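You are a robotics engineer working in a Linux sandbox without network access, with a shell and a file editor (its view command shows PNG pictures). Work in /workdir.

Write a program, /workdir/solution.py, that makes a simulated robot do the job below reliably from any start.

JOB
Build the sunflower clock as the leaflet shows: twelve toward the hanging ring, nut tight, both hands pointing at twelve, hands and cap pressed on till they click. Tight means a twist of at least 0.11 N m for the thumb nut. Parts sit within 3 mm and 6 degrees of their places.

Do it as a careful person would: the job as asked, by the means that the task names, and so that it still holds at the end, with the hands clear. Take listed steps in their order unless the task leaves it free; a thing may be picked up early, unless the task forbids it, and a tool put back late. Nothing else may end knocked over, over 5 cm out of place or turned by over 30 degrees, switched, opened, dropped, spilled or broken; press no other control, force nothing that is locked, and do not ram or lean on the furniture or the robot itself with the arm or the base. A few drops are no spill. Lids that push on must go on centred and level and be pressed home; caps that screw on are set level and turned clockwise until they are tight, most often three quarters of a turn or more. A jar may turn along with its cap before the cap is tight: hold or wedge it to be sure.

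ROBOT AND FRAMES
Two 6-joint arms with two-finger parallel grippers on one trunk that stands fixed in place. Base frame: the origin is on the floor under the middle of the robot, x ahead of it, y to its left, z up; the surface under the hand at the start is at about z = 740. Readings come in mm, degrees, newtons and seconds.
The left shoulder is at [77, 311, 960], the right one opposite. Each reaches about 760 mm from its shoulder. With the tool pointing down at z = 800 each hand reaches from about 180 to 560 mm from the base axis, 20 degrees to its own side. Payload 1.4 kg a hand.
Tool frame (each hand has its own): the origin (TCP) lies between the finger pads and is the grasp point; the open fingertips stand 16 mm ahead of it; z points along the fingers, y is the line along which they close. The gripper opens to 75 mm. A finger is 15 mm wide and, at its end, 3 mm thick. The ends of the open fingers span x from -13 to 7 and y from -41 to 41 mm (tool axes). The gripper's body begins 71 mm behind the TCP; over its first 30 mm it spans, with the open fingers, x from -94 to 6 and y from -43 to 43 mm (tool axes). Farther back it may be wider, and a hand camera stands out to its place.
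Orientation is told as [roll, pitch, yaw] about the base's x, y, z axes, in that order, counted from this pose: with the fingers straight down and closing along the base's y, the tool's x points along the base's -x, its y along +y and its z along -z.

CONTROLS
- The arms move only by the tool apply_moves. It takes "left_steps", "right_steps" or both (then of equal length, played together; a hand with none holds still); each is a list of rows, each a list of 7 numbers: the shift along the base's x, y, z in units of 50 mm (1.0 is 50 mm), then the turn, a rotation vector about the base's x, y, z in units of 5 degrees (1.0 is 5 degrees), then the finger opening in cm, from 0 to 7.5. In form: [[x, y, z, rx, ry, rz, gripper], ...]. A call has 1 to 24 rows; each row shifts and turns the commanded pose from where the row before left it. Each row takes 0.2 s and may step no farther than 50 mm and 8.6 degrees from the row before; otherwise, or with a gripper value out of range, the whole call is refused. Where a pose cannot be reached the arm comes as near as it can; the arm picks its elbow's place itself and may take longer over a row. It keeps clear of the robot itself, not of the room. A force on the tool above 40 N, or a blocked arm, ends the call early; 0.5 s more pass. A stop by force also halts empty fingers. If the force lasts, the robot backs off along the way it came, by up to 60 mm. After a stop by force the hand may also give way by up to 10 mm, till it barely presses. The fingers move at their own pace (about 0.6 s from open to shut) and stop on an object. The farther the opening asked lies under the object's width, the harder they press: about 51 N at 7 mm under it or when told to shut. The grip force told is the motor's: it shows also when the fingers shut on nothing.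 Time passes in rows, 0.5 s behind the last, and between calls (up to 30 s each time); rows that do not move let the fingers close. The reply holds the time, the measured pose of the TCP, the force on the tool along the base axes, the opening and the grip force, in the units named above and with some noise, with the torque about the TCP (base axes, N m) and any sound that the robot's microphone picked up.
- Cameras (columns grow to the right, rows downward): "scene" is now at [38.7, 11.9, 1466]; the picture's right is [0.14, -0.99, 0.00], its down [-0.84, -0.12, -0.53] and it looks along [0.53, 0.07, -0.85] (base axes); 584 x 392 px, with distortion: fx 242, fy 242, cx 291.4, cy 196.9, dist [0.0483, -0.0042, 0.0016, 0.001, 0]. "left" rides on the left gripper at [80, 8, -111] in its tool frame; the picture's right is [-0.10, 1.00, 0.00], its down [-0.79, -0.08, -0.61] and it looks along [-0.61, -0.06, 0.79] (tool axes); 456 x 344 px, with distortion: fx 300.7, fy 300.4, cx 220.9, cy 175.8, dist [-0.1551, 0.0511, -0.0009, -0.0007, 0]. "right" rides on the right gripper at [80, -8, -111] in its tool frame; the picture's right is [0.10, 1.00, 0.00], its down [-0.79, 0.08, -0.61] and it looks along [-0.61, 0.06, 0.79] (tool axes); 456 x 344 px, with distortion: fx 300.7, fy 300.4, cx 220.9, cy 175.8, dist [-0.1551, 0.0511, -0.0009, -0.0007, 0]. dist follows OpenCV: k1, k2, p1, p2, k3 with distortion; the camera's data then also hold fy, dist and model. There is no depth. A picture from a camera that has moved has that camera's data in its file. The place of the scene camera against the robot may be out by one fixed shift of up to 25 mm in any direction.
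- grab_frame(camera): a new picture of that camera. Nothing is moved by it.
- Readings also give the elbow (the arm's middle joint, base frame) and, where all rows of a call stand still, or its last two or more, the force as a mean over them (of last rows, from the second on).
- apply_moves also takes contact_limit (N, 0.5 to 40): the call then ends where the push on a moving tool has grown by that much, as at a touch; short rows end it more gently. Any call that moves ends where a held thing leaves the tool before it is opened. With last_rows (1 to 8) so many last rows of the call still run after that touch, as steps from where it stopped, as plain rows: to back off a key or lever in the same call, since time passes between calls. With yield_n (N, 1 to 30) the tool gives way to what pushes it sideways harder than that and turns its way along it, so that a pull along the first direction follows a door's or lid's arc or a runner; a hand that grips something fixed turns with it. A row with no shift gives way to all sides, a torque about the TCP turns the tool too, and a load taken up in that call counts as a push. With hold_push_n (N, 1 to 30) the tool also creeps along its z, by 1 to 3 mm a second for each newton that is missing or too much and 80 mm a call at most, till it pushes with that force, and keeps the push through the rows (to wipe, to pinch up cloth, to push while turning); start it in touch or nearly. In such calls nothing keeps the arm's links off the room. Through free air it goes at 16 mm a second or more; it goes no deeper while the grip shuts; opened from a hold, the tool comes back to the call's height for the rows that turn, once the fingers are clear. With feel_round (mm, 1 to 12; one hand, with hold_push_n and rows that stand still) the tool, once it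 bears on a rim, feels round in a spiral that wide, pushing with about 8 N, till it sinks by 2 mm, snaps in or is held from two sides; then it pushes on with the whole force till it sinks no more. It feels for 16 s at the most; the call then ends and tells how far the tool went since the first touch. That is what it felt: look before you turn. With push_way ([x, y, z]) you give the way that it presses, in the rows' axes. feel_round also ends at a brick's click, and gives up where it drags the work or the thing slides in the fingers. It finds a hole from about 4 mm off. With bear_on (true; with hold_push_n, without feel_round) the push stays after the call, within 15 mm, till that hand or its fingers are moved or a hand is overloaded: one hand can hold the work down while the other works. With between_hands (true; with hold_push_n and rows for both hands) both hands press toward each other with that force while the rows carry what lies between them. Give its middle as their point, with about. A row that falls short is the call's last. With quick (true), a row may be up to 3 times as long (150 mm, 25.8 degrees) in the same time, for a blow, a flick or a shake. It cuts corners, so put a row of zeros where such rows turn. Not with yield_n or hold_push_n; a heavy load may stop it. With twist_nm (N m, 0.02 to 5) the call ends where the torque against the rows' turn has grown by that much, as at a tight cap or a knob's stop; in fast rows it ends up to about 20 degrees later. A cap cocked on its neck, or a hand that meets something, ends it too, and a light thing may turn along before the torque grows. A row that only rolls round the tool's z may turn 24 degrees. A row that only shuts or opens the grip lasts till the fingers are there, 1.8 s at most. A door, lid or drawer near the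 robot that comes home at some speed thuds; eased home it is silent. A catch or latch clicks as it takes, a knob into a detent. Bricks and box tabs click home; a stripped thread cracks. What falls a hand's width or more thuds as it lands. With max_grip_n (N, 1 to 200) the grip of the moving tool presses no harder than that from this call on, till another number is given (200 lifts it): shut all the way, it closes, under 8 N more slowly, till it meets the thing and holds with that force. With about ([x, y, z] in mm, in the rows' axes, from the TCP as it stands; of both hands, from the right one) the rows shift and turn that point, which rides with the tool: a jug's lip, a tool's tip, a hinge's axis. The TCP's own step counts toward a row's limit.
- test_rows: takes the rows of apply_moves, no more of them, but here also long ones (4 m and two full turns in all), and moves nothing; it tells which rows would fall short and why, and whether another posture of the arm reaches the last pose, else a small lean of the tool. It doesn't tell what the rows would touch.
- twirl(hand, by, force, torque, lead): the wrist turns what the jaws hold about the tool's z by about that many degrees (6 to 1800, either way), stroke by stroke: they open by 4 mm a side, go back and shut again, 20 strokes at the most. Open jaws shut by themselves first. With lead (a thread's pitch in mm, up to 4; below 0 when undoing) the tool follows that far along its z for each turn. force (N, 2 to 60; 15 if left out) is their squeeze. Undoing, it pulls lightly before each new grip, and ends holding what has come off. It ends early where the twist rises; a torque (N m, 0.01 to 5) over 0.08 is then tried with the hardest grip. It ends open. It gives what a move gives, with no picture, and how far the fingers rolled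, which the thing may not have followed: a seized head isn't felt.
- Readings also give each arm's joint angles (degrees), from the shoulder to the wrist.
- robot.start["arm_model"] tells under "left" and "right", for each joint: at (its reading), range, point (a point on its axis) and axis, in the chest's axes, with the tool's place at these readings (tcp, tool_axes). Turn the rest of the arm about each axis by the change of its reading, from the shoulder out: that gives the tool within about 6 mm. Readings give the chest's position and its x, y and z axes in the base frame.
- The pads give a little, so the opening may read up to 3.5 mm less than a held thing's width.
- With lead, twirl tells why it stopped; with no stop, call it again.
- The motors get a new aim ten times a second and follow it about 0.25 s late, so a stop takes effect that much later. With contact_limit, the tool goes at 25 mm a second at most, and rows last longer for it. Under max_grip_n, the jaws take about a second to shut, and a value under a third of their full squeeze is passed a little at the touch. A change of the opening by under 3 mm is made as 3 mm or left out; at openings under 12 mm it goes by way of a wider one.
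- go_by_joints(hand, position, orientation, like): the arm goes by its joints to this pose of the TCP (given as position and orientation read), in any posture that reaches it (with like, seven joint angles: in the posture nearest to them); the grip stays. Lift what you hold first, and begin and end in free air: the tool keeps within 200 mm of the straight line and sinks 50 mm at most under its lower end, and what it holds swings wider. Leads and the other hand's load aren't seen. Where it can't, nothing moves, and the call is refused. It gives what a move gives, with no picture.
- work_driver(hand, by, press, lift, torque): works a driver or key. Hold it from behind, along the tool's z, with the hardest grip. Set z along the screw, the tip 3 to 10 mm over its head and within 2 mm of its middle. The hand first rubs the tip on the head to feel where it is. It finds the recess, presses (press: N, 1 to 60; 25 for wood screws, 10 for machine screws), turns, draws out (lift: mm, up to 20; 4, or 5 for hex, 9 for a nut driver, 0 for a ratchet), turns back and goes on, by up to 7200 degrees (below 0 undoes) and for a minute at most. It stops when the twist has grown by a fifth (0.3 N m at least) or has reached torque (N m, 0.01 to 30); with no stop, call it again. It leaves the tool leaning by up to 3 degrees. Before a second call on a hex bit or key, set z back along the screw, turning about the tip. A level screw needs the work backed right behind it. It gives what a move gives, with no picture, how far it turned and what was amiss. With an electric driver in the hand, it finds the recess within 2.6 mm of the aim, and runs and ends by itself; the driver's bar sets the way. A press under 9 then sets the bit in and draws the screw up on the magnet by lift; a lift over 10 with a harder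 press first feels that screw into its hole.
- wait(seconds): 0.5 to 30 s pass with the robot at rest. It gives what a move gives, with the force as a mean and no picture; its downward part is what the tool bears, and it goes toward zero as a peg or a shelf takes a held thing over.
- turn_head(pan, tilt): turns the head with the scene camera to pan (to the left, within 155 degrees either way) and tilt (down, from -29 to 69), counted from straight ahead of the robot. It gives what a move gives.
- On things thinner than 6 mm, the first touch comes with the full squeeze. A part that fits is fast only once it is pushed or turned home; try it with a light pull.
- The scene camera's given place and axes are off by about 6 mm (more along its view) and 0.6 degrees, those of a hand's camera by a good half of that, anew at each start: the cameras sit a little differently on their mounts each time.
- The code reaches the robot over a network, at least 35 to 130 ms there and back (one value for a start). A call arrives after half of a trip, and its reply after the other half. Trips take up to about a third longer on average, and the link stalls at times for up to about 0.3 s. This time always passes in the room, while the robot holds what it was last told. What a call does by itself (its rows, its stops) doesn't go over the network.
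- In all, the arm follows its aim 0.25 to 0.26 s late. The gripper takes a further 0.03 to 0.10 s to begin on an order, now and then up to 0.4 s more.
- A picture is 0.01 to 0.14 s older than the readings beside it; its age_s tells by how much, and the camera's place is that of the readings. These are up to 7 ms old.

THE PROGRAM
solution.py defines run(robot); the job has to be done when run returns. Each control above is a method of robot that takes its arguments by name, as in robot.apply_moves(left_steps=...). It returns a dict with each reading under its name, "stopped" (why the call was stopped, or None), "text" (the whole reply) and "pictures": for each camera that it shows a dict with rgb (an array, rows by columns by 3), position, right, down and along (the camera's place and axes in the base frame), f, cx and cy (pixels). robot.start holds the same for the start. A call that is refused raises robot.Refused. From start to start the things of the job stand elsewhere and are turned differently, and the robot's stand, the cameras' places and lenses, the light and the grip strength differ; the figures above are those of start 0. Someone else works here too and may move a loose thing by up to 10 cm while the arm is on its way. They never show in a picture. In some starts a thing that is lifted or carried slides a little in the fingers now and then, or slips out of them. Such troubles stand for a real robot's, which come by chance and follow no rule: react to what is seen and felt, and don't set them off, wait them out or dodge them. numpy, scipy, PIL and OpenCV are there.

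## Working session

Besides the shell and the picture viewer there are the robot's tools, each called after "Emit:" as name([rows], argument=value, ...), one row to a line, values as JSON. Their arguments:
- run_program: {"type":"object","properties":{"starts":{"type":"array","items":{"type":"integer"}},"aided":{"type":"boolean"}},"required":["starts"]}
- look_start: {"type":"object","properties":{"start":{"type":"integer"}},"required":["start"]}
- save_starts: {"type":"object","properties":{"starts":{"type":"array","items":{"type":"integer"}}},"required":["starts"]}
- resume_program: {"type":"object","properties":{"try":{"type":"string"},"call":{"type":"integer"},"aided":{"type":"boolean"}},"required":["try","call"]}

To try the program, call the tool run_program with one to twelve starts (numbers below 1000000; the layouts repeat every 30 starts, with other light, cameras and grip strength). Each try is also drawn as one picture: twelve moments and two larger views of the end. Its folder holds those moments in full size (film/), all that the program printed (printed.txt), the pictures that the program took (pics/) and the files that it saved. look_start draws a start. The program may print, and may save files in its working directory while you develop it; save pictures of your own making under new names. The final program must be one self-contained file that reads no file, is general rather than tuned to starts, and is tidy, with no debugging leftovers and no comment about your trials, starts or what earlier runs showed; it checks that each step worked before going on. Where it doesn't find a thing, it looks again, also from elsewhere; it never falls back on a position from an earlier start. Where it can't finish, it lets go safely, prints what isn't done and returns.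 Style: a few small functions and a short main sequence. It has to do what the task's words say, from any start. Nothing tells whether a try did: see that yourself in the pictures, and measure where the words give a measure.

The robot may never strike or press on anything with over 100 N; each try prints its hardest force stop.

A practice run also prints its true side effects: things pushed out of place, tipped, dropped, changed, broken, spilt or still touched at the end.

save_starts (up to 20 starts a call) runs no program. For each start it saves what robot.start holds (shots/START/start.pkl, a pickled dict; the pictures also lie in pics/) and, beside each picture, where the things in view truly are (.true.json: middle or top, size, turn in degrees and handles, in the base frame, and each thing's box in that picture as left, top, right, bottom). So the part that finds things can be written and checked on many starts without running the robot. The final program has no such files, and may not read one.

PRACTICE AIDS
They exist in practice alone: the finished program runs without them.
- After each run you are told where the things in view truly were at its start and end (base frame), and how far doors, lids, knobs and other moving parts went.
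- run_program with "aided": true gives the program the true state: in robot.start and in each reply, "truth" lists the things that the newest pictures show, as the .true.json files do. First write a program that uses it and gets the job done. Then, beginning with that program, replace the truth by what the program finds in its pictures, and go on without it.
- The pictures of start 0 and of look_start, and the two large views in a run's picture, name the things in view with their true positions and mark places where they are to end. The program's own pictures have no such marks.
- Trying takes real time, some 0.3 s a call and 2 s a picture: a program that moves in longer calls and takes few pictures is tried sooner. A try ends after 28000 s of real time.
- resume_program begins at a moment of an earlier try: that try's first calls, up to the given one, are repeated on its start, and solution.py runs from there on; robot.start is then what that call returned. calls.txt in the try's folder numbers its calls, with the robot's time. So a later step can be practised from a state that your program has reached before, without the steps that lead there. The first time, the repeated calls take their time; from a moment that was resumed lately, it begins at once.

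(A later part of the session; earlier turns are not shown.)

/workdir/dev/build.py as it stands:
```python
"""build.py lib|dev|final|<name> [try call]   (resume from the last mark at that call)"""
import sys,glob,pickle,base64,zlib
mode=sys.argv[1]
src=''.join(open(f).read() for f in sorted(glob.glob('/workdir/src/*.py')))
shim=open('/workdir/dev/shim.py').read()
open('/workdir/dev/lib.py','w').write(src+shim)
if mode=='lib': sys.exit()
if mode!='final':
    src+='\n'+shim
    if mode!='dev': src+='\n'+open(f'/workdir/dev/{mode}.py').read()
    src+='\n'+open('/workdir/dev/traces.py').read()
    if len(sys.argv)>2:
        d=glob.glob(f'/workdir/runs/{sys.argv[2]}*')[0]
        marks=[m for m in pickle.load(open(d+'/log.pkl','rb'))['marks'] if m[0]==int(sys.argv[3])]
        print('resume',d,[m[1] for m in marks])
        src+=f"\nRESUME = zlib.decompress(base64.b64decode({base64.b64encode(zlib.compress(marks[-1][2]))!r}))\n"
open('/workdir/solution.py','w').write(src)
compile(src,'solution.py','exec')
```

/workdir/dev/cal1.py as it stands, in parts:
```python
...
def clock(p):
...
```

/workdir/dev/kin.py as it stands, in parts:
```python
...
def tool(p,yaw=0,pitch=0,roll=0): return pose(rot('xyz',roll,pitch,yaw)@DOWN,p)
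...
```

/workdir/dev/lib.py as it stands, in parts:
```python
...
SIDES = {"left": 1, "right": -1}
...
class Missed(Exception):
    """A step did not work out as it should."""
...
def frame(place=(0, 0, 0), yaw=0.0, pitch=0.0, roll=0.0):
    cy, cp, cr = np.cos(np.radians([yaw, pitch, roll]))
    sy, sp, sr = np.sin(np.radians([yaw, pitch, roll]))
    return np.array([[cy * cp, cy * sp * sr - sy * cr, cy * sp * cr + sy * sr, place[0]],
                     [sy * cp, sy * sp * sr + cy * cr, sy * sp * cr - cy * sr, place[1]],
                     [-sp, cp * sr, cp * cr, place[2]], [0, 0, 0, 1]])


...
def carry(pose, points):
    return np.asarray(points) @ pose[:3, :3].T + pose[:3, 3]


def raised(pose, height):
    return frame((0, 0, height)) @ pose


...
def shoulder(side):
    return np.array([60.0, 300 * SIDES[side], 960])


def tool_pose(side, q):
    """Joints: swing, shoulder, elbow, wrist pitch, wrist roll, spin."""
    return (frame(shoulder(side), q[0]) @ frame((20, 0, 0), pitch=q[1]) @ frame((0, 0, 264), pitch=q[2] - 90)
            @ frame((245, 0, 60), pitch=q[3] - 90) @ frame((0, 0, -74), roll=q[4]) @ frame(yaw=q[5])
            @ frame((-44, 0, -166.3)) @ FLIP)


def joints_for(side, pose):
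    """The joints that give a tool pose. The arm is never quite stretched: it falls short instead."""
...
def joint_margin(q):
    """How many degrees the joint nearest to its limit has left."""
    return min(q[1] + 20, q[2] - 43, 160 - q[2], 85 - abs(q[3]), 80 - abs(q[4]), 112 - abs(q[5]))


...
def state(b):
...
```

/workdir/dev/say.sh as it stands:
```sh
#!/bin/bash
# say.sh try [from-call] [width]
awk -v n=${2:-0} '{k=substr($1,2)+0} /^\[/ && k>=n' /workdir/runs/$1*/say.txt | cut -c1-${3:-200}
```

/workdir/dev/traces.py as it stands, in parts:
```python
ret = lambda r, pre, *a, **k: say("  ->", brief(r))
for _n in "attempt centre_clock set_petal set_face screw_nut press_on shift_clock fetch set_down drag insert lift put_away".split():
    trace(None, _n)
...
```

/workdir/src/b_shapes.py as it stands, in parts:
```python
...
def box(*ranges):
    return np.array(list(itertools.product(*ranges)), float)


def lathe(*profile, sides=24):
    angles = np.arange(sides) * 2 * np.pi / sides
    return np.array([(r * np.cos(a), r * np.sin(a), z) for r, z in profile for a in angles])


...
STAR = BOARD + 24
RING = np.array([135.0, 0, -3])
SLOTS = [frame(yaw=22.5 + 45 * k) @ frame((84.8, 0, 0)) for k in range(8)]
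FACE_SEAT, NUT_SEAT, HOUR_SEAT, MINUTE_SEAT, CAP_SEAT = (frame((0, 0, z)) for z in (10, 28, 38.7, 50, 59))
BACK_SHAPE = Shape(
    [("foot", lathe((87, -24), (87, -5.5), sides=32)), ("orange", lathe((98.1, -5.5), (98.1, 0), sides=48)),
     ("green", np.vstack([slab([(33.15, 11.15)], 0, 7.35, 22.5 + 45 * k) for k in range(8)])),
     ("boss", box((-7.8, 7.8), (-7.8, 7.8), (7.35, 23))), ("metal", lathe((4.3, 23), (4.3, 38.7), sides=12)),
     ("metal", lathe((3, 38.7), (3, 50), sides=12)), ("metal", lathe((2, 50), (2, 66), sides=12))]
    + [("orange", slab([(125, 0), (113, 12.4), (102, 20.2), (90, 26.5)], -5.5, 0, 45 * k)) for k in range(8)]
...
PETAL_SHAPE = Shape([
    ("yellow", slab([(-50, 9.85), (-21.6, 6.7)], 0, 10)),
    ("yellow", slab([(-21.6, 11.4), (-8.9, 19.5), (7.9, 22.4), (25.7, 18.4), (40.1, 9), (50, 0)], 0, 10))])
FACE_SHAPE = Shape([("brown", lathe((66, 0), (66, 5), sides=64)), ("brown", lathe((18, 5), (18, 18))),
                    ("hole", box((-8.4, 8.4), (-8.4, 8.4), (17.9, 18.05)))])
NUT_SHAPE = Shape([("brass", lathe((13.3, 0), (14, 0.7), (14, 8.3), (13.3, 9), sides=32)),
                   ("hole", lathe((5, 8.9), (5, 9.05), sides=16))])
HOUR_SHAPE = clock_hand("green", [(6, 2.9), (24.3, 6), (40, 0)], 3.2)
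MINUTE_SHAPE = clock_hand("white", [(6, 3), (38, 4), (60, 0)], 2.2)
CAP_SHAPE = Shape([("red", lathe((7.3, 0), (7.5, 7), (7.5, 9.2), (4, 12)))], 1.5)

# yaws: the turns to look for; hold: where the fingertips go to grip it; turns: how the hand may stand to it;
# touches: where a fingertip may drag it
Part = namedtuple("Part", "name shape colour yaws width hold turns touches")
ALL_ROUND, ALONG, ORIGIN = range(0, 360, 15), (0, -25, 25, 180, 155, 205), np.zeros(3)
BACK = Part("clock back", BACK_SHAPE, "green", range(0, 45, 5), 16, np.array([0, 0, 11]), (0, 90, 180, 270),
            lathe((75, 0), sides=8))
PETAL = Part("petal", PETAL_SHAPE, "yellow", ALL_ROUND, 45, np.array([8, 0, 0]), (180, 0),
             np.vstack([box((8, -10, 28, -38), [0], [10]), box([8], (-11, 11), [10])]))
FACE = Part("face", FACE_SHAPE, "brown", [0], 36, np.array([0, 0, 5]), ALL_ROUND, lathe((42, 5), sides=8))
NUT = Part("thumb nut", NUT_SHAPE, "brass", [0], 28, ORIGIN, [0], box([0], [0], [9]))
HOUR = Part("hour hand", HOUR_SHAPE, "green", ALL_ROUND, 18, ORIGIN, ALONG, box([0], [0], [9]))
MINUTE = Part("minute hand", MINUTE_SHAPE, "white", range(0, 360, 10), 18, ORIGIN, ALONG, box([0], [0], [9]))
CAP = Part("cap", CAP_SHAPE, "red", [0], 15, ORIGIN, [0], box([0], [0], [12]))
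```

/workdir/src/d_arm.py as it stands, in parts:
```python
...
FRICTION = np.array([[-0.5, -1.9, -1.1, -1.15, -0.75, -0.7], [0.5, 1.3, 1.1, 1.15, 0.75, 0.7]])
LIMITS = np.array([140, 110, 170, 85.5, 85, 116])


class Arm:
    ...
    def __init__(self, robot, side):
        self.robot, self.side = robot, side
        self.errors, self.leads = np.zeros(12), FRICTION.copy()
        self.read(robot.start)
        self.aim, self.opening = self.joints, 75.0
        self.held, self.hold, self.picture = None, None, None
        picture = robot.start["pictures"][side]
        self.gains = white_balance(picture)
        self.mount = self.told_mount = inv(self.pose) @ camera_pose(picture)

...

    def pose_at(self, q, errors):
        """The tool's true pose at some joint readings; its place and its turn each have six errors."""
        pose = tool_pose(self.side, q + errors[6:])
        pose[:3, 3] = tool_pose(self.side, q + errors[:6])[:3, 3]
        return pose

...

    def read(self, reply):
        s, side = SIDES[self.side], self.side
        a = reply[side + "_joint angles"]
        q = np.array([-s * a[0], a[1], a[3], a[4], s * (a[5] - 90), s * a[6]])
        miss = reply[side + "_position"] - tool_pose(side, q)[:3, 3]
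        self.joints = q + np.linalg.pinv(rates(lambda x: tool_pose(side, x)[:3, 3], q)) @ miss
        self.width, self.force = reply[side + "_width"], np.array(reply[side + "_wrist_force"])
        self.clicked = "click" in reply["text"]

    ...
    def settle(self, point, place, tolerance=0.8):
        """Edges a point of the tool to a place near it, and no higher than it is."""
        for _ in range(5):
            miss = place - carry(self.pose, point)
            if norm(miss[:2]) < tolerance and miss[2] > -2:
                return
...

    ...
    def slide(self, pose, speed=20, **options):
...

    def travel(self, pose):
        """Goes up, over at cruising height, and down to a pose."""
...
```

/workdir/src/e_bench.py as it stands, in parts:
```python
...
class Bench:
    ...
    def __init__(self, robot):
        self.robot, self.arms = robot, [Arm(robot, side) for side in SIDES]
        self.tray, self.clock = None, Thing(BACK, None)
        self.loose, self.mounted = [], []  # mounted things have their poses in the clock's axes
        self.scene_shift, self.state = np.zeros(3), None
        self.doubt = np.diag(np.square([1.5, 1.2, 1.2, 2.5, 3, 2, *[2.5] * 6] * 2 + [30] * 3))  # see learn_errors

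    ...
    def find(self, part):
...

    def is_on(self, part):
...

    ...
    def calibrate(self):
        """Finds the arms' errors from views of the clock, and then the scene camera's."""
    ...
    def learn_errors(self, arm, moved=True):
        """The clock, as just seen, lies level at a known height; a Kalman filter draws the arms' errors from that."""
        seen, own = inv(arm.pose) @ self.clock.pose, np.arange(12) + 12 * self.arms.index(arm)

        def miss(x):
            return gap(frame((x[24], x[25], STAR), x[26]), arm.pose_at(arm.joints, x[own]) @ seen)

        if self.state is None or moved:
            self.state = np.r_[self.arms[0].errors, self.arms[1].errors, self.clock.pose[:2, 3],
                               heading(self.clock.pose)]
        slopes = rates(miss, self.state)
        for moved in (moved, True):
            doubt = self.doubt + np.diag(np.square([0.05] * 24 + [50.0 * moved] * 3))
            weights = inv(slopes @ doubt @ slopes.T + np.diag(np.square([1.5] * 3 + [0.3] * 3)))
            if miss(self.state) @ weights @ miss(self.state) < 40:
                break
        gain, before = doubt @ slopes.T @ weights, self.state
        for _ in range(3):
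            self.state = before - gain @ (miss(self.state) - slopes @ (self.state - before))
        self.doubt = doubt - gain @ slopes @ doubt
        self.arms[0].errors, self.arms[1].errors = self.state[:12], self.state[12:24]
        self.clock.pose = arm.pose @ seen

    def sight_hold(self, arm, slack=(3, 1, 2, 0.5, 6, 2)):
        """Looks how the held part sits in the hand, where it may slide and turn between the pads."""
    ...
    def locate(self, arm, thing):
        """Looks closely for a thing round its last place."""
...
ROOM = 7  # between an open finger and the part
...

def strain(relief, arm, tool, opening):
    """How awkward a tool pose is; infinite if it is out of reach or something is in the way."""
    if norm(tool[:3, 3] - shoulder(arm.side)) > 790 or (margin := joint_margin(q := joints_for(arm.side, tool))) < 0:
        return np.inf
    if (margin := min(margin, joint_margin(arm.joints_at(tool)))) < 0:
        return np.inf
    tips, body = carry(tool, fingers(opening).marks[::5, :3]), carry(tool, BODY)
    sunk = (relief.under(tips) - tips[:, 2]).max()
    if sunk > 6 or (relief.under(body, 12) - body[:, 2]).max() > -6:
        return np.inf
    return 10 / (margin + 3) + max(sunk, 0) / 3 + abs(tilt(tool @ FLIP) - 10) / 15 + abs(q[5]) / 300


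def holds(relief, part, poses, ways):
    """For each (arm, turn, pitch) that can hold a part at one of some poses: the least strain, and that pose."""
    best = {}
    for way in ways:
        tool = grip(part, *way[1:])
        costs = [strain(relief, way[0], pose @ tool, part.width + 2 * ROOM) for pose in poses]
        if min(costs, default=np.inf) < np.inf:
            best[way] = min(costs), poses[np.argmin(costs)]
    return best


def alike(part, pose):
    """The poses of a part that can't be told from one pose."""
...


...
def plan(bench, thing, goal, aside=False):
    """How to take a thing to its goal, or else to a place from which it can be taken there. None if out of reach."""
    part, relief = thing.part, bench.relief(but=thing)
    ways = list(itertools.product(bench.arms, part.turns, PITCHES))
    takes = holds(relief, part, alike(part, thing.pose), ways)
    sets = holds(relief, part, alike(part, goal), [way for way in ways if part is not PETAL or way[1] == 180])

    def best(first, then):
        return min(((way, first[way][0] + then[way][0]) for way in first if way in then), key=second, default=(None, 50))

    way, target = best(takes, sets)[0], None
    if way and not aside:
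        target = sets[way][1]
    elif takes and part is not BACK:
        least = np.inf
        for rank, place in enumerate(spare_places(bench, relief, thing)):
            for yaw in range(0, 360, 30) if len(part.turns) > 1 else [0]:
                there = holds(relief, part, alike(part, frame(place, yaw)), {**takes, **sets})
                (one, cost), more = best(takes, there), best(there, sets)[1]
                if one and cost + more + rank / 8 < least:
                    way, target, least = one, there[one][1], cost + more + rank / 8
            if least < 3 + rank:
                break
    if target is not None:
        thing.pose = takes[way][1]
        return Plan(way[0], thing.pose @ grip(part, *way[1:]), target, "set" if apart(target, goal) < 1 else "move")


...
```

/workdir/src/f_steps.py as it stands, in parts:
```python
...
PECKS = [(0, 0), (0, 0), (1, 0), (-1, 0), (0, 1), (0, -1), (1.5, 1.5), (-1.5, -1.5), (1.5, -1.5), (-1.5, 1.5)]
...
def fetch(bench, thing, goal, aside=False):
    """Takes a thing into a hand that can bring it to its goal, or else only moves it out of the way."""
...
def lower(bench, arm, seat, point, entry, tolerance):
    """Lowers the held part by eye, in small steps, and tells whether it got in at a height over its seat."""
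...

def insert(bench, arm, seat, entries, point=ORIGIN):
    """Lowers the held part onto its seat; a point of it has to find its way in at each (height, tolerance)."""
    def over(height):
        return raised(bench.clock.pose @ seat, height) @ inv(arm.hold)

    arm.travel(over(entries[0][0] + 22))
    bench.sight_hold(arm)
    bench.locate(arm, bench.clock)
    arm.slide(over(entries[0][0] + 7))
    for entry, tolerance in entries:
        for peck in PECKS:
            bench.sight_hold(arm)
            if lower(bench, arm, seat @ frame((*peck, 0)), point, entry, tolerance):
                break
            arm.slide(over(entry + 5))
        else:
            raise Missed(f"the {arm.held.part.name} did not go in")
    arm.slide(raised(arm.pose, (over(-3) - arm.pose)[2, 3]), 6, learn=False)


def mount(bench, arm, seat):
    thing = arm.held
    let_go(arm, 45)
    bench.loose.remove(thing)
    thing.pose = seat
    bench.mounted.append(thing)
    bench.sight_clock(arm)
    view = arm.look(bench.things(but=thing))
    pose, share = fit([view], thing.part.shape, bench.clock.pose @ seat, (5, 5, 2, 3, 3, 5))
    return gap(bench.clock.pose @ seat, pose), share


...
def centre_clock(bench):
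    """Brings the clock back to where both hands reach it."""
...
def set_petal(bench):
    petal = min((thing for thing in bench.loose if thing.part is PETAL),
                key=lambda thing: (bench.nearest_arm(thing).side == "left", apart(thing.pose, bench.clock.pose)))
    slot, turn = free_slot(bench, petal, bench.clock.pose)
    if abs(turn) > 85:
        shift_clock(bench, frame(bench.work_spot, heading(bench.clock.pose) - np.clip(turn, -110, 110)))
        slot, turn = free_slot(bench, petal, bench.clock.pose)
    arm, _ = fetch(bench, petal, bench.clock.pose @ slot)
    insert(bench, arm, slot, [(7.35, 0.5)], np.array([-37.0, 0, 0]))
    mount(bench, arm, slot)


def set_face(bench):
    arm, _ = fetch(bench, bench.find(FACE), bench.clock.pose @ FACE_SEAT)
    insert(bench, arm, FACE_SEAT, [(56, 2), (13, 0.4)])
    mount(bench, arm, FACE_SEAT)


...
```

```bash
cd /workdir
python - <<'E'
p='src/d_arm.py';s=open(p).read()
old=s[s.index("    def pose_at("):s.index("    def read(")]
s=s.replace(old,'''    def offset(self, errors):
        """The errors are six joint angles and a shift; in the home posture the angles don't move the tool."""
        return errors[6:] + (tool_pose(self.side, HOME) - tool_pose(self.side, HOME + errors[:6]))[:3, 3]

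    def pose_at(self, q, errors):
        """The tool's true pose at some joint readings."""
        return frame(self.offset(errors)) @ tool_pose(self.side, q + errors[:6])

    def joints_at(self, pose):
        """The joint readings that bring the tool truly to a pose, or as near as is safe."""
        pose = tool_pose(self.side, np.clip(joints_for(self.side, pose), -LIMITS, LIMITS))
        return np.clip(joints_for(self.side, frame(-self.offset(self.errors)) @ pose) - self.errors[:6], -LIMITS, LIMITS)

''')
s=s.replace("np.zeros(12), FRICTION","np.zeros(9), FRICTION")
s=s.replace("LIMITS = np.array([140, 110, 170, 85.5, 85, 116])\n","LIMITS = np.array([140, 110, 170, 85.5, 85, 116])\nHOME = np.array([0, 30, 90, 60, 0, 0])\n")
open(p,'w').write(s)
p='src/e_bench.py';s=open(p).read()
s=s.replace("[1.5, 1.2, 1.2, 2.5, 3, 2, *[2.5] * 6] * 2 + [30] * 3","[0.4, 0.7, 0.7, 4, 2.5, 2.5, 3, 3, 4] * 2 + [30] * 3")
old=s[s.index("        seen, own = inv(arm.pose) @ self.clock.pose"):s.index("        self.clock.pose = arm.pose @ seen")]
new=old.replace("np.arange(12) + 12 *","np.arange(9) + 9 *").replace("x[24], x[25], STAR), x[26]","x[18], x[19], STAR), x[20]").replace("[0.05] * 24","[0.05] * 18").replace("self.state[:12], self.state[12:24]","self.state[:9], self.state[9:18]")
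s=s.replace(old,new)
s=s.replace('''    sets = holds(relief, part, alike(part, goal), [way for way in ways if part is not PETAL or way[1] == 180])
''','''    sets = holds(relief, part, alike(part, goal), [way for way in ways if part is not PETAL or way[1] == 180],
                 part.entries[0][0] + 5)
''')
s=s.replace('''def holds(relief, part, poses, ways):''','''def holds(relief, part, poses, ways, rise=0):''')
s=s.replace("strain(relief, way[0], pose @ tool, part.width + 2 * ROOM) for","strain(relief, way[0], pose @ tool, part.width + 2 * ROOM, rise) for")
old=s[s.index("def strain("):s.index("    tips, body = carry")]
s=s.replace(old,'''def strain(relief, arm, tool, opening, rise=0):
    """How awkward a tool pose is; infinite if it, or a rise above it, is out of reach or something is in the way."""
    top = raised(tool, rise)
    if norm(tool[:3, 3] - shoulder(arm.side)) > 790 or (margin := joint_margin(q := joints_for(arm.side, top))) < 0:
        return np.inf
    if (margin := min(margin, joint_margin(arm.joints_at(top)))) < 0:
        return np.inf
''')
open(p,'w').write(s)
p='src/b_shapes.py';s=open(p).read()
old=s[s.index("# yaws: the turns"):]
s=s.replace(old,'''# yaws: the turns to look for; hold: where the fingertips go to grip it; turns: how the hand may stand to it;
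# touches: where a fingertip may drag it; entries: the heights over its seat at which it has to find its way in,
# each with the aim that this takes
Part = namedtuple("Part", "name shape colour yaws width hold turns touches entries")
ALL_ROUND, ALONG, ORIGIN = range(0, 360, 15), (0, -25, 25, 180, 155, 205), np.zeros(3)
BACK = Part("clock back", BACK_SHAPE, "green", range(0, 45, 5), 16, np.array([0, 0, 11]), (0, 90, 180, 270),
            lathe((75, 0), sides=8), [(0, 0)])
PETAL = Part("petal", PETAL_SHAPE, "yellow", ALL_ROUND, 45, np.array([8, 0, 0]), (180, 0),
             np.vstack([box((8, -10, 28, -38), [0], [10]), box([8], (-11, 11), [10])]), [(7.35, 0.6)])
FACE = Part("face", FACE_SHAPE, "brown", [0], 36, np.array([0, 0, 5]), ALL_ROUND, lathe((42, 5), sides=8),
            [(56, 2), (13, 0.5)])
NUT = Part("thumb nut", NUT_SHAPE, "brass", [0], 28, ORIGIN, [0], box([0], [0], [9]), [(38, 1.2), (10.7, 0.6)])
HOUR = Part("hour hand", HOUR_SHAPE, "green", ALL_ROUND, 18, ORIGIN, ALONG, box([0], [0], [9]),
            [(27.3, 0.6), (11.3, 0.4)])
MINUTE = Part("minute hand", MINUTE_SHAPE, "white", range(0, 360, 10), 18, ORIGIN, ALONG, box([0], [0], [9]),
              [(16, 0.4)])
CAP = Part("cap", CAP_SHAPE, "red", [0], 15, ORIGIN, [0], box([0], [0], [12]), [(7, 0.4)])
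''')
s=s.replace("frame((84.8, 0, 0))","frame((85, 0, 0))")
open(p,'w').write(s)
p='src/f_steps.py';s=open(p).read()
old=s[s.index("def insert("):s.index("def mount(")]
s=s.replace(old,'''def over(bench, arm, seat, height):
    """The tool's pose with the held part at a height over its seat."""
    return raised(bench.clock.pose @ seat, height) @ inv(arm.hold)


def approach(bench, arm, seat, aside=0):
    """Brings the held part over its seat, or beside it, and looks at both."""
    arm.travel(over(bench, arm, seat, arm.held.part.entries[0][0] + 22) @ frame((0, aside, 0)))
    bench.sight_hold(arm)
    bench.locate(arm, bench.clock)
    arm.slide(over(bench, arm, seat, arm.held.part.entries[0][0] + (22 if aside else 7)))


def insert(bench, arm, seat, entries, point=ORIGIN):
    """Threads a point of the held part through some entries."""
    for entry, tolerance in entries:
        for peck in PECKS:
            bench.sight_hold(arm)
            if lower(bench, arm, seat @ frame((*peck, 0)), point, entry, tolerance):
                break
            arm.slide(over(bench, arm, seat, entry + 5))
        else:
            raise Missed(f"the {arm.held.part.name} did not go in")


def rest_on(bench, arm, seat):
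    arm.slide(raised(arm.pose, (over(bench, arm, seat, -3) - arm.pose)[2, 3]), 6, learn=False)


''')
s=s.replace("""    insert(bench, arm, slot, [(7.35, 0.5)], np.array([-37.0, 0, 0]))
""","""    approach(bench, arm, slot)
    insert(bench, arm, slot, PETAL.entries, np.array([-37.0, 0, 0]))
    rest_on(bench, arm, slot)
""")
s=s.replace("""    insert(bench, arm, FACE_SEAT, [(56, 2), (13, 0.4)])
""","""    approach(bench, arm, FACE_SEAT, 130 * SIDES[arm.side])
    for height in (62, 45, 25):  # the face hides the clock till it is well down
        arm.settle(arm.hold[:3, 3], carry(bench.clock.pose @ FACE_SEAT, (0, 0, height)), 1.5)
    insert(bench, arm, FACE_SEAT, FACE.entries[1:])
    rest_on(bench, arm, FACE_SEAT)
""")
open(p,'w').write(s)
p='dev/traces.py';s=open(p).read()
s=s.replace("drag insert lift","drag approach insert lift")
open(p,'w').write(s)
E
cat > dev/e4.py <<'E'
def main(bench):
    if bench.clock.pose is None:
        bench.calibrate()
        centre_clock(bench)
        set_petal(bench)
        set_petal(bench)
    if not bench.is_on(FACE):
        set_face(bench)
    arm, turn = fetch(bench, bench.find(NUT), bench.clock.pose @ NUT_SEAT)
    approach(bench, arm, NUT_SEAT @ turn)
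    insert(bench, arm, NUT_SEAT @ turn, NUT.entries)
E
python dev/build.py e4
```

```text
(no output)
```

Emit:
run_program(starts=[0], aided=true)

```text
start 0: the program ran to its end; ended at 269 s after 216 calls; force stops 0; side effects: sc nut is still touched; sc nut does not stay where it was left; picture: runs/021_start0/film.png
truly, at the start (base frame, mm): clock back middle [546.0, 107.0, 794.0], turned -90.0 degrees; wooden petal middle [350.0, 313.0, 751.0], turned 137.0 degrees; wooden petal middle [330.0, 401.0, 750.0], turned 1.0 degrees; wooden petal middle [565.0, 330.0, 754.0], turned 90.0 degrees; wooden petal middle [640.0, 330.0, 754.0], turned 90.0 degrees; wooden petal middle [447.0, -310.0, 754.0], turned -60.0 degrees; wooden petal middle [409.0, -93.0, 754.0], turned 107.0 degrees; wooden petal middle [561.0, 504.0, 754.0], turned -82.0 degrees; wooden petal middle [688.0, 460.0, 754.0], turned -3.0 degrees; seed face middle [608.0, -134.0, 758.0], turned -90.0 degrees; thumb nut middle [485.0, 437.0, 753.0], turned -90.0 degrees; hour hand middle [438.0, -228.0, 753.0], turned -90.0 degrees; minute hand middle [558.0, -254.0, 753.0], turned -90.0 degrees; end cap middle [434.0, 357.0, 755.0], turned 126.0 degrees; sunflower clock parts board middle [534.0, 107.0, 744.0], turned -90.0 degrees; sponge middle [485.0, -555.0, 896.0]
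truly, at the end (base frame, mm): clock back middle [467.0, 26.0, 794.0], turned -87.0 degrees; wooden petal middle [427.0, -55.0, 778.0], turned -109.0 degrees; wooden petal middle [492.0, -51.0, 778.0], turned -64.0 degrees; wooden petal middle [561.0, 504.0, 754.0], turned -82.0 degrees; seed face middle [455.0, 26.0, 791.0], turned -87.0 degrees; thumb nut middle [449.0, 22.0, 863.0], turned -147.0 degrees; hour hand middle [438.0, -228.0, 753.0], turned -90.0 degrees; minute hand middle [558.0, -254.0, 753.0], turned -90.0 degrees; sunflower clock parts board middle [534.0, 107.0, 744.0], turned -90.0 degrees; coffee bean beaker middle [340.0, -650.0, 920.0], turned 90.0 degrees; sponge middle [485.0, -555.0, 896.0]; sunflower clock leaflet middle [825.0, 117.0, 873.0], turned -89.0 degrees
Traceback (most recent call last):
  File "solution.py", line 1417, in run
    main(restore(RESUME, robot) if RESUME else Bench(robot))
    ~~~~^^^^^^^^^^^^^^^^^^^^^^^^^^^^^^^^^^^^^^^^^^^^^^^^^^^^
  File "solution.py", line 1382, in main
    approach(bench, arm, NUT_SEAT @ turn)
    ~~~~~~~~^^^^^^^^^^^^^^^^^^^^^^^^^^^^^
  File "solution.py", line 1328, in g
    r = f(*a, **k)
  File "solution.py", line 1107, in approach
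    bench.sight_hold(arm)
    ~~~~~~~~~~~~~~~~^^^^^
  File "solution.py", line 1328, in g
    r = f(*a, **k)
  File "solution.py", line 838, in sight_hold
    raise Missed(f"the {arm.held.part.name} is not in the hand")
<run_path>.Missed: the thumb nut is not in the hand

calls 216 sim 268.4 real 333 cpu 17
```

```bash
cd /workdir && dev/say.sh 021 0 150 | grep -v -e 'located clock' -e ' lift ' -e ' edge ' -e ' sight ' -e '  clock' -e '-> ' -e fetch
```

```text
[5 6s]   mount [-2.3  0.4  8.5  0.   0.1  0.3] 0.8
[7 10s]   errors [-0.  -0.1  0.   1.1  1.  -0.4  0.  -0.1 -1.3] clock [537.8 115.1 773.2   2.1] tilt 0.04
[9 13s]   errors [ 0.  -0.   0.1  1.1  0.4 -3.5  0.1  0.1 -0.6] clock [533.6 101.1 772.9  -1. ] tilt 0.34
[11 16s]   errors [-0.   0.1  0.2  1.1  0.6 -3.   0.1  0.  -0.8] clock [534.7 105.4 773.8  -0.4] tilt 0.15
[13 19s]   errors [-0.  -0.1  0.3  1.3  0.6 -2.7  0.1  0.  -0.3] clock [534.1 108.3 772.8  -0.3] tilt 0.15
[14 19s]   mount [ 4.8 -1.9 -1.1  0.2  0.   0.1] 0.85
[17 26s]   errors [ 0.1  0.4  0.3  9.8  2.5  1.9 -0.4  0.4  0.4] clock [534.4 105.8 772.9  -0.2] tilt 0.08
[19 30s]   errors [ 0.2  0.8  0.2  9.6  2.1  1.9 -1.1 -0.1  0.3] clock [536.3 108.1 773.7   0. ] tilt 0.34
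[21 33s]   errors [-0.1  0.8  0.4  9.6  2.3  2.5 -0.7 -0.6  1. ] clock [535.1 110.4 772.5   0.3] tilt 0.17
[23 36s]   errors [-0.3  0.8  0.4  9.6  2.6  2.8 -0.3 -0.9  0.2] clock [534.1 110.4 775.    0.3] tilt 0.18
[27 42s] survey [ -6.9 -11.2   0. ] tray [538.5 109.6 749.    0.5] clock [534.1 110.4 775.    0.6] face[ 611.7 -129.5  751.6    0.1] petal[414.3 -92. 
[27 42s] centre_clock 
[30 52s]   located petal[410.7 -91.7 747.2 108.3] tilt 0.13 true [409.0, -93.0, 754.0] 107.0 tilt 0
[38 61s]   picked at [ 9.4 -1.7  0.1] w 43.7 F [-3.8 -3.   3.9]
[39 61s]   hold [ 9.8  0.2 15.1] d [ 1.6 -1.5  0.2  0.1 -0.4 -0.6] share 0.97 at [411.5 -90.9 745.7 107.9] tilt 0.37 true [411.0, -92.0, 754.0] 107.0 
[40 62s] set_down R [ 280.  -130.4  740.   -60. ]
[45 75s] shift_clock  [438.5  10.  773.    0.6]
[48 84s]   errors [ 0.3 -0.1  0.4  1.4  0.7 -2.5  0.4  0.9  0.1] clock [537.1 107.9 772.6   0.5] tilt 0.26
[54 90s]   picked at [ 2.1 -1.2 14.1] w 15.5 F [ 1.7 -1.6  2.5]
[58 96s] set_petal 
[62 108s]   located petal[ 280.3 -130.3  739.3  -59.4] tilt 0.15 true [279.0, -131.0, 745.0] -60.0 tilt 0
[68 114s]   picked at [ 6.1  5.4 -0. ] w 43.7 F [-3.1 -2.7  6.6]
[69 114s]   hold [-5.3  0.4 18.1] d [-1.5  5.1  0.   0.2  0.1  1.3] share 1.0 at [ 283.2 -128.8  738.1  -58.1] tilt 0.17 true [282.0, -128.0, 745.0] -
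[70 115s] approach  R [ 32.5 -78.5   0.  -67.5]
[72 120s]   hold [-5.2  0.4 17.9] d [ 0.1 -0.   0.1  0.   0.1 -0. ] share 0.83 at [494.8 -52.5 809.7 -64.1] tilt 0.9 true [489.0, -53.0, 818.0] -65.0 
[72 120s]   errors [-0.2  0.7  0.5  9.7  2.4  2.7 -0.5 -0.7  0.7] clock [459.9  26.1 771.2   3.5] tilt 0.5
[73 121s] insert  R [ 32.5 -78.5   0.  -67.5] ((7.35 0.60)) [-37.   0.   0.]
[74 121s]   hold [-5.2  0.4 18. ] d [ 0.   0.  -0.  -0.   0.1 -0.1] share 0.84 at [497.2 -50.3 786.6 -64. ] tilt 0.54 true [493.0, -51.0, 795.0] -65.0
[93 133s] mount  R [ 32.5 -78.5   0.  -67.5]
[96 136s] set_petal 
[99 147s]   located petal[ 448.4 -311.4  745.2  -59.6] tilt 0.49 true [447.0, -310.0, 754.0] -60.0 tilt 0
[107 156s]   picked at [ 7.5 -0.6 -0.9] w 43.7 F [-3.1 -1.   2.7]
[108 156s]   hold [ 9.  -0.1 15.3] d [ 0.5 -0.6  0.3 -0.1  0.4  0.4] share 1.0 at [ 448.  -307.9  744.5  -58.7] tilt 1.04 true [448.0, -310.0, 754.0] 
[109 157s] set_down R [ 280.  -145.4  740.   -60. ]
[116 173s]   located petal[ 280.1 -146.7  739.5  -59.6] tilt 0.11 true [279.0, -148.0, 745.0] -60.0 tilt 0
[122 179s]   picked at [ 7.1  4.4 -0.1] w 43.7 F [-3.1 -3.   6.2]
[123 179s]   hold [-7.   0.2 18.2] d [-2.2  4.2  0.1  0.2 -0.   0.9] share 1.0 at [ 282.3 -145.3  738.4  -58.4] tilt 0.15 true [282.0, -145.0, 745.0] 
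[124 181s] approach  R [ -32.5  -78.5    0.  -112.5]
[126 185s]   hold [-7.   0.2 18.2] d [ 0.1 -0.   0.  -0.1  0.3 -0. ] share 0.92 at [ 434.3  -54.5  806.2 -108.5] tilt 0.89 true [432.0, -53.0, 814.0] 
[126 185s]   errors [-0.2  0.8  0.5  9.5  2.4  2.7 -0.6 -0.8  1.1] clock [456.4  24.3 771.2   3.8] tilt 0.21
[127 186s] insert  R [ -32.5  -78.5    0.  -112.5] ((7.35 0.60)) [-37.   0.   0.]
[128 186s]   hold [-7.   0.3 18.2] d [ 0. -0. -0. -0.  0.  0.] share 0.96 at [ 428.7  -55.9  786.8 -108.5] tilt 0.36 true [428.0, -57.0, 794.0] -109.0
[151 200s] mount  R [ -32.5  -78.5    0.  -112.5]
[154 203s] set_face 
[156 207s]   located face[ 612.8 -134.5  745.9    0.1] tilt 0.49 true [608.0, -134.0, 758.0] -90.0 tilt 0
[165 216s]   picked at [-0.2 -0.1  9. ] w 34.4 F [-5.1 -2.5  4.2]
[166 216s]   hold [ 5.9  0.3 23.4] d [ 0.3  0.3 -1.1 -0.3  0.1  0.4] share 0.97 at [ 610.4 -134.3  744.2    0.7] tilt 0.33 true [609.0, -136.0, 758.0]
[167 217s] approach  R [ 0.  0. 10.  0.] -130
[169 220s]   hold [ 5.9  0.3 23.6] d [ 0.1  0.1 -0.2 -0.  -0.   0.1] share 0.93 at [525.1 -82.4 861.2   4.6] tilt 0.36 true [523.0, -84.0, 869.0] -87.
[169 220s]   errors [-0.2  0.7  0.5  9.5  2.4  2.6 -0.6 -0.8  1. ] clock [456.2  25.7 773.7   3.9] tilt 0.24
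[179 232s] insert  R [ 0.  0. 10.  0.] ((13 0.50))
[180 232s]   hold [ 5.9  0.3 23.6] d [-0.   0.  -0.  -0.  -0.1  0.1] share 0.96 at [455.6  25.8 810.1   3.9] tilt 3.16 true [456.0, 24.0, 820.0] -87.0
[197 242s] mount  R [ 0.  0. 10.  0.]
[203 254s]   located thumb nut[486.1 439.9 746.4  -0.3] tilt 0.08 true [485.0, 437.0, 753.0] -90.0 tilt 0
[212 263s]   picked at [-0.5  2.6  3.4] w 25.9 F [-1.6 -0.3  7.2]
[213 263s]   hold [ 3.1  0.1 16.9] d [-1.4  2.7 -0.4 -0.   0.3  0.2] share 0.83 at [484.4 442.5 748.4  14.9] tilt 0.52 true [485.0, 441.0, 754.0] -90.
[214 264s] approach  L [  0.   0.  28. -45.]
[216 268s]   MISSED in sight_hold the thumb nut is not in the hand
[216 268s] Traceback (most recent call last):
```

```bash
cd /workdir; dev/say.sh 021 170 150 | grep -e edge -e lower -e '-> ' | head -60; python dev/fits.py 021 180 196 200 203 205 213 216 s=2 cols=4 crop=260 | tail -1
```

```text
[171 224s]      edge [  0.69   3.76 -11.63] 0.0 z 74.13 sh 0.95 lag [ 0.   1.1 -0.2 -1.6  0.8 -0.8] F [-2.7 -2.9 -0.9]
[172 225s]      edge [ 2.39  3.51 -1.45] 0.0 z 75.38 sh 0.95 lag [ 0.   1.2 -0.  -1.2  1.  -0.7] F [-0.9 -1.6  2.4]
[173 226s]      edge [-1.56 -0.79 -2.7 ] 0.0 z 68.85 sh 0.95 lag [-0.   0.9 -0.  -0.   1.  -0.5] F [-4.  -4.2 -0.2]
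[174 227s]      edge [1.98 1.65 0.  ] 0.0 z 69.06 sh 0.95 lag [ 0.   0.9  0.  -1.5 -0.3 -0.5] F [-0.9 -1.9  0.3]
[175 228s]      edge [1.29 2.53 0.  ] 0.0 z 69.74 sh 0.95 lag [-0.   0.9 -0.  -1.5  0.8 -0.6] F [-1.6 -3.3 -0.2]
[176 229s]      edge [ -0.04   0.48 -14.07] 0.0 z 55.8 sh 0.95 lag [ 0.   0.8 -0.2 -1.3  0.8 -0.5] F [-3.7 -3.  -0.2]
[177 230s]      edge [  0.58   0.32 -20.13] 0.0 z 36.5 sh 0.95 lag [-0.   0.8 -0.1 -1.7 -0.4 -0.5] F [-2.9 -2.   0.2]
[178 231s]      edge [ 1.9   2.45 -0.82] 0.0 z 37.8 sh 0.95 lag [ 0.   1.  -0.1 -1.5  0.6 -0.6] F [-2.4 -2.4  0.3]
[179 232s]      edge [-0.83 -0.61 -2.12] 0.0 z 37.28 sh 0.95 lag [-0.   1.2  0.   0.4  0.6 -0.4] F [-1.3 -2.6  0. ]
[181 233s]      edge [-1.05  1.33 -9.28] 0.0 z 26.95 sh 0.87 lag [ 0.1  1.   0.3 -1.3  0.6 -0.6] F [0.  0.  1.3]
[183 234s]      edge [ 2.15  1.89 -3.01] -0.0 z 27.57 sh 0.88 lag [-0.   1.3  0.5 -1.1 -0.4 -0.5] F [-0.2 -0.6  2.6]
[185 235s]      edge [-1.42 -1.52 -3.66] -0.0 z 23.48 sh 0.86 lag [-0.1  1.3  0.4  0.3 -0.4 -0.4] F [0.5 0.1 2.5]
[187 236s]      edge [-0.39 -0.58  0.  ] -0.0 z 22.42 sh 0.88 lag [ 0.   1.2  0.4  0.4 -0.6 -0.5] F [-2.  -1.   1.3]
[189 237s]      edge [ 0.2 -0.  -2. ] -0.0 z 21.51 sh 0.87 lag [ 0.   1.3  0.3 -1.  -0.6 -0.4] F [-1.4 -1.5  0.8]
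[191 238s]      edge [ 0.3   0.12 -2.  ] 0.0 z 19.59 sh 0.89 lag [ 0.   1.3  0.4 -1.1 -0.6 -0.5] F [-2.  -1.5  1.4]
[193 240s]      edge [ 0.31  0.1  -2.  ] 0.0 z 19.41 sh 0.89 lag [-0.1  1.5  0.4 -1.  -0.6 -0.4] F [-0.1 -0.8  2.4]
[195 241s]      edge [-0.83 -0.79  0.  ] 0.0 z 18.97 sh 0.93 lag [ 0.   1.5  0.4  0.3 -0.7 -0.5] F [ 0.1 -1.2  1.2]
[196 241s]   lower -> True
[200 245s]   -> ([ 0.2  0.6 -0.9 -1.2 -0.3 -1. ] 0.91)
[203 254s]   -> set L tool[485.3 439.6 763.2  14.6] lean 10 to[456.1  26.5 803.  -41. ]
[206 257s]      edge [  0.11  -2.33 -19.1 ] 0.0 z -22.89 sh 0.89 lag [-0.1  1.5 -0.2 -0.4 -0.8  0.5] F [0.4 0.6 3.7]
[207 258s]      edge [ 1.85 -0.34  0.  ] 0.0 z -22.99 sh 0.89 lag [ 0.   1.5  0.  -0.7 -1.1  0.5] F [-1.3 -0.4  3.6]
[208 259s]      edge [ 1.75 -0.04  0.  ] 0.0 z -23.09 sh 0.89 lag [ 0.   1.5  0.  -1.1 -1.2  0.5] F [-1.6 -0.4  3.8]
[209 260s]      edge [ 1.65 -0.04  0.  ] 0.0 z -23.1 sh 0.89 lag [-0.   1.5 -0.  -1.3 -1.3  0.5] F [-0.8 -0.1  5. ]
[210 261s]      edge [ 1.53 -0.02  0.  ] 0.0 z -22.89 sh 0.89 lag [ 0.   1.6 -0.  -1.7 -1.5  0.4] F [-2.3 -1.3  4.3]
[211 262s]      edge [ 0.    0.   -7.39] 0.0 z -23.29 sh 0.89 lag [-0.   2.5  0.  -2.5 -1.5  0.4] F [-2.2 -0.6  6.8]
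9
```

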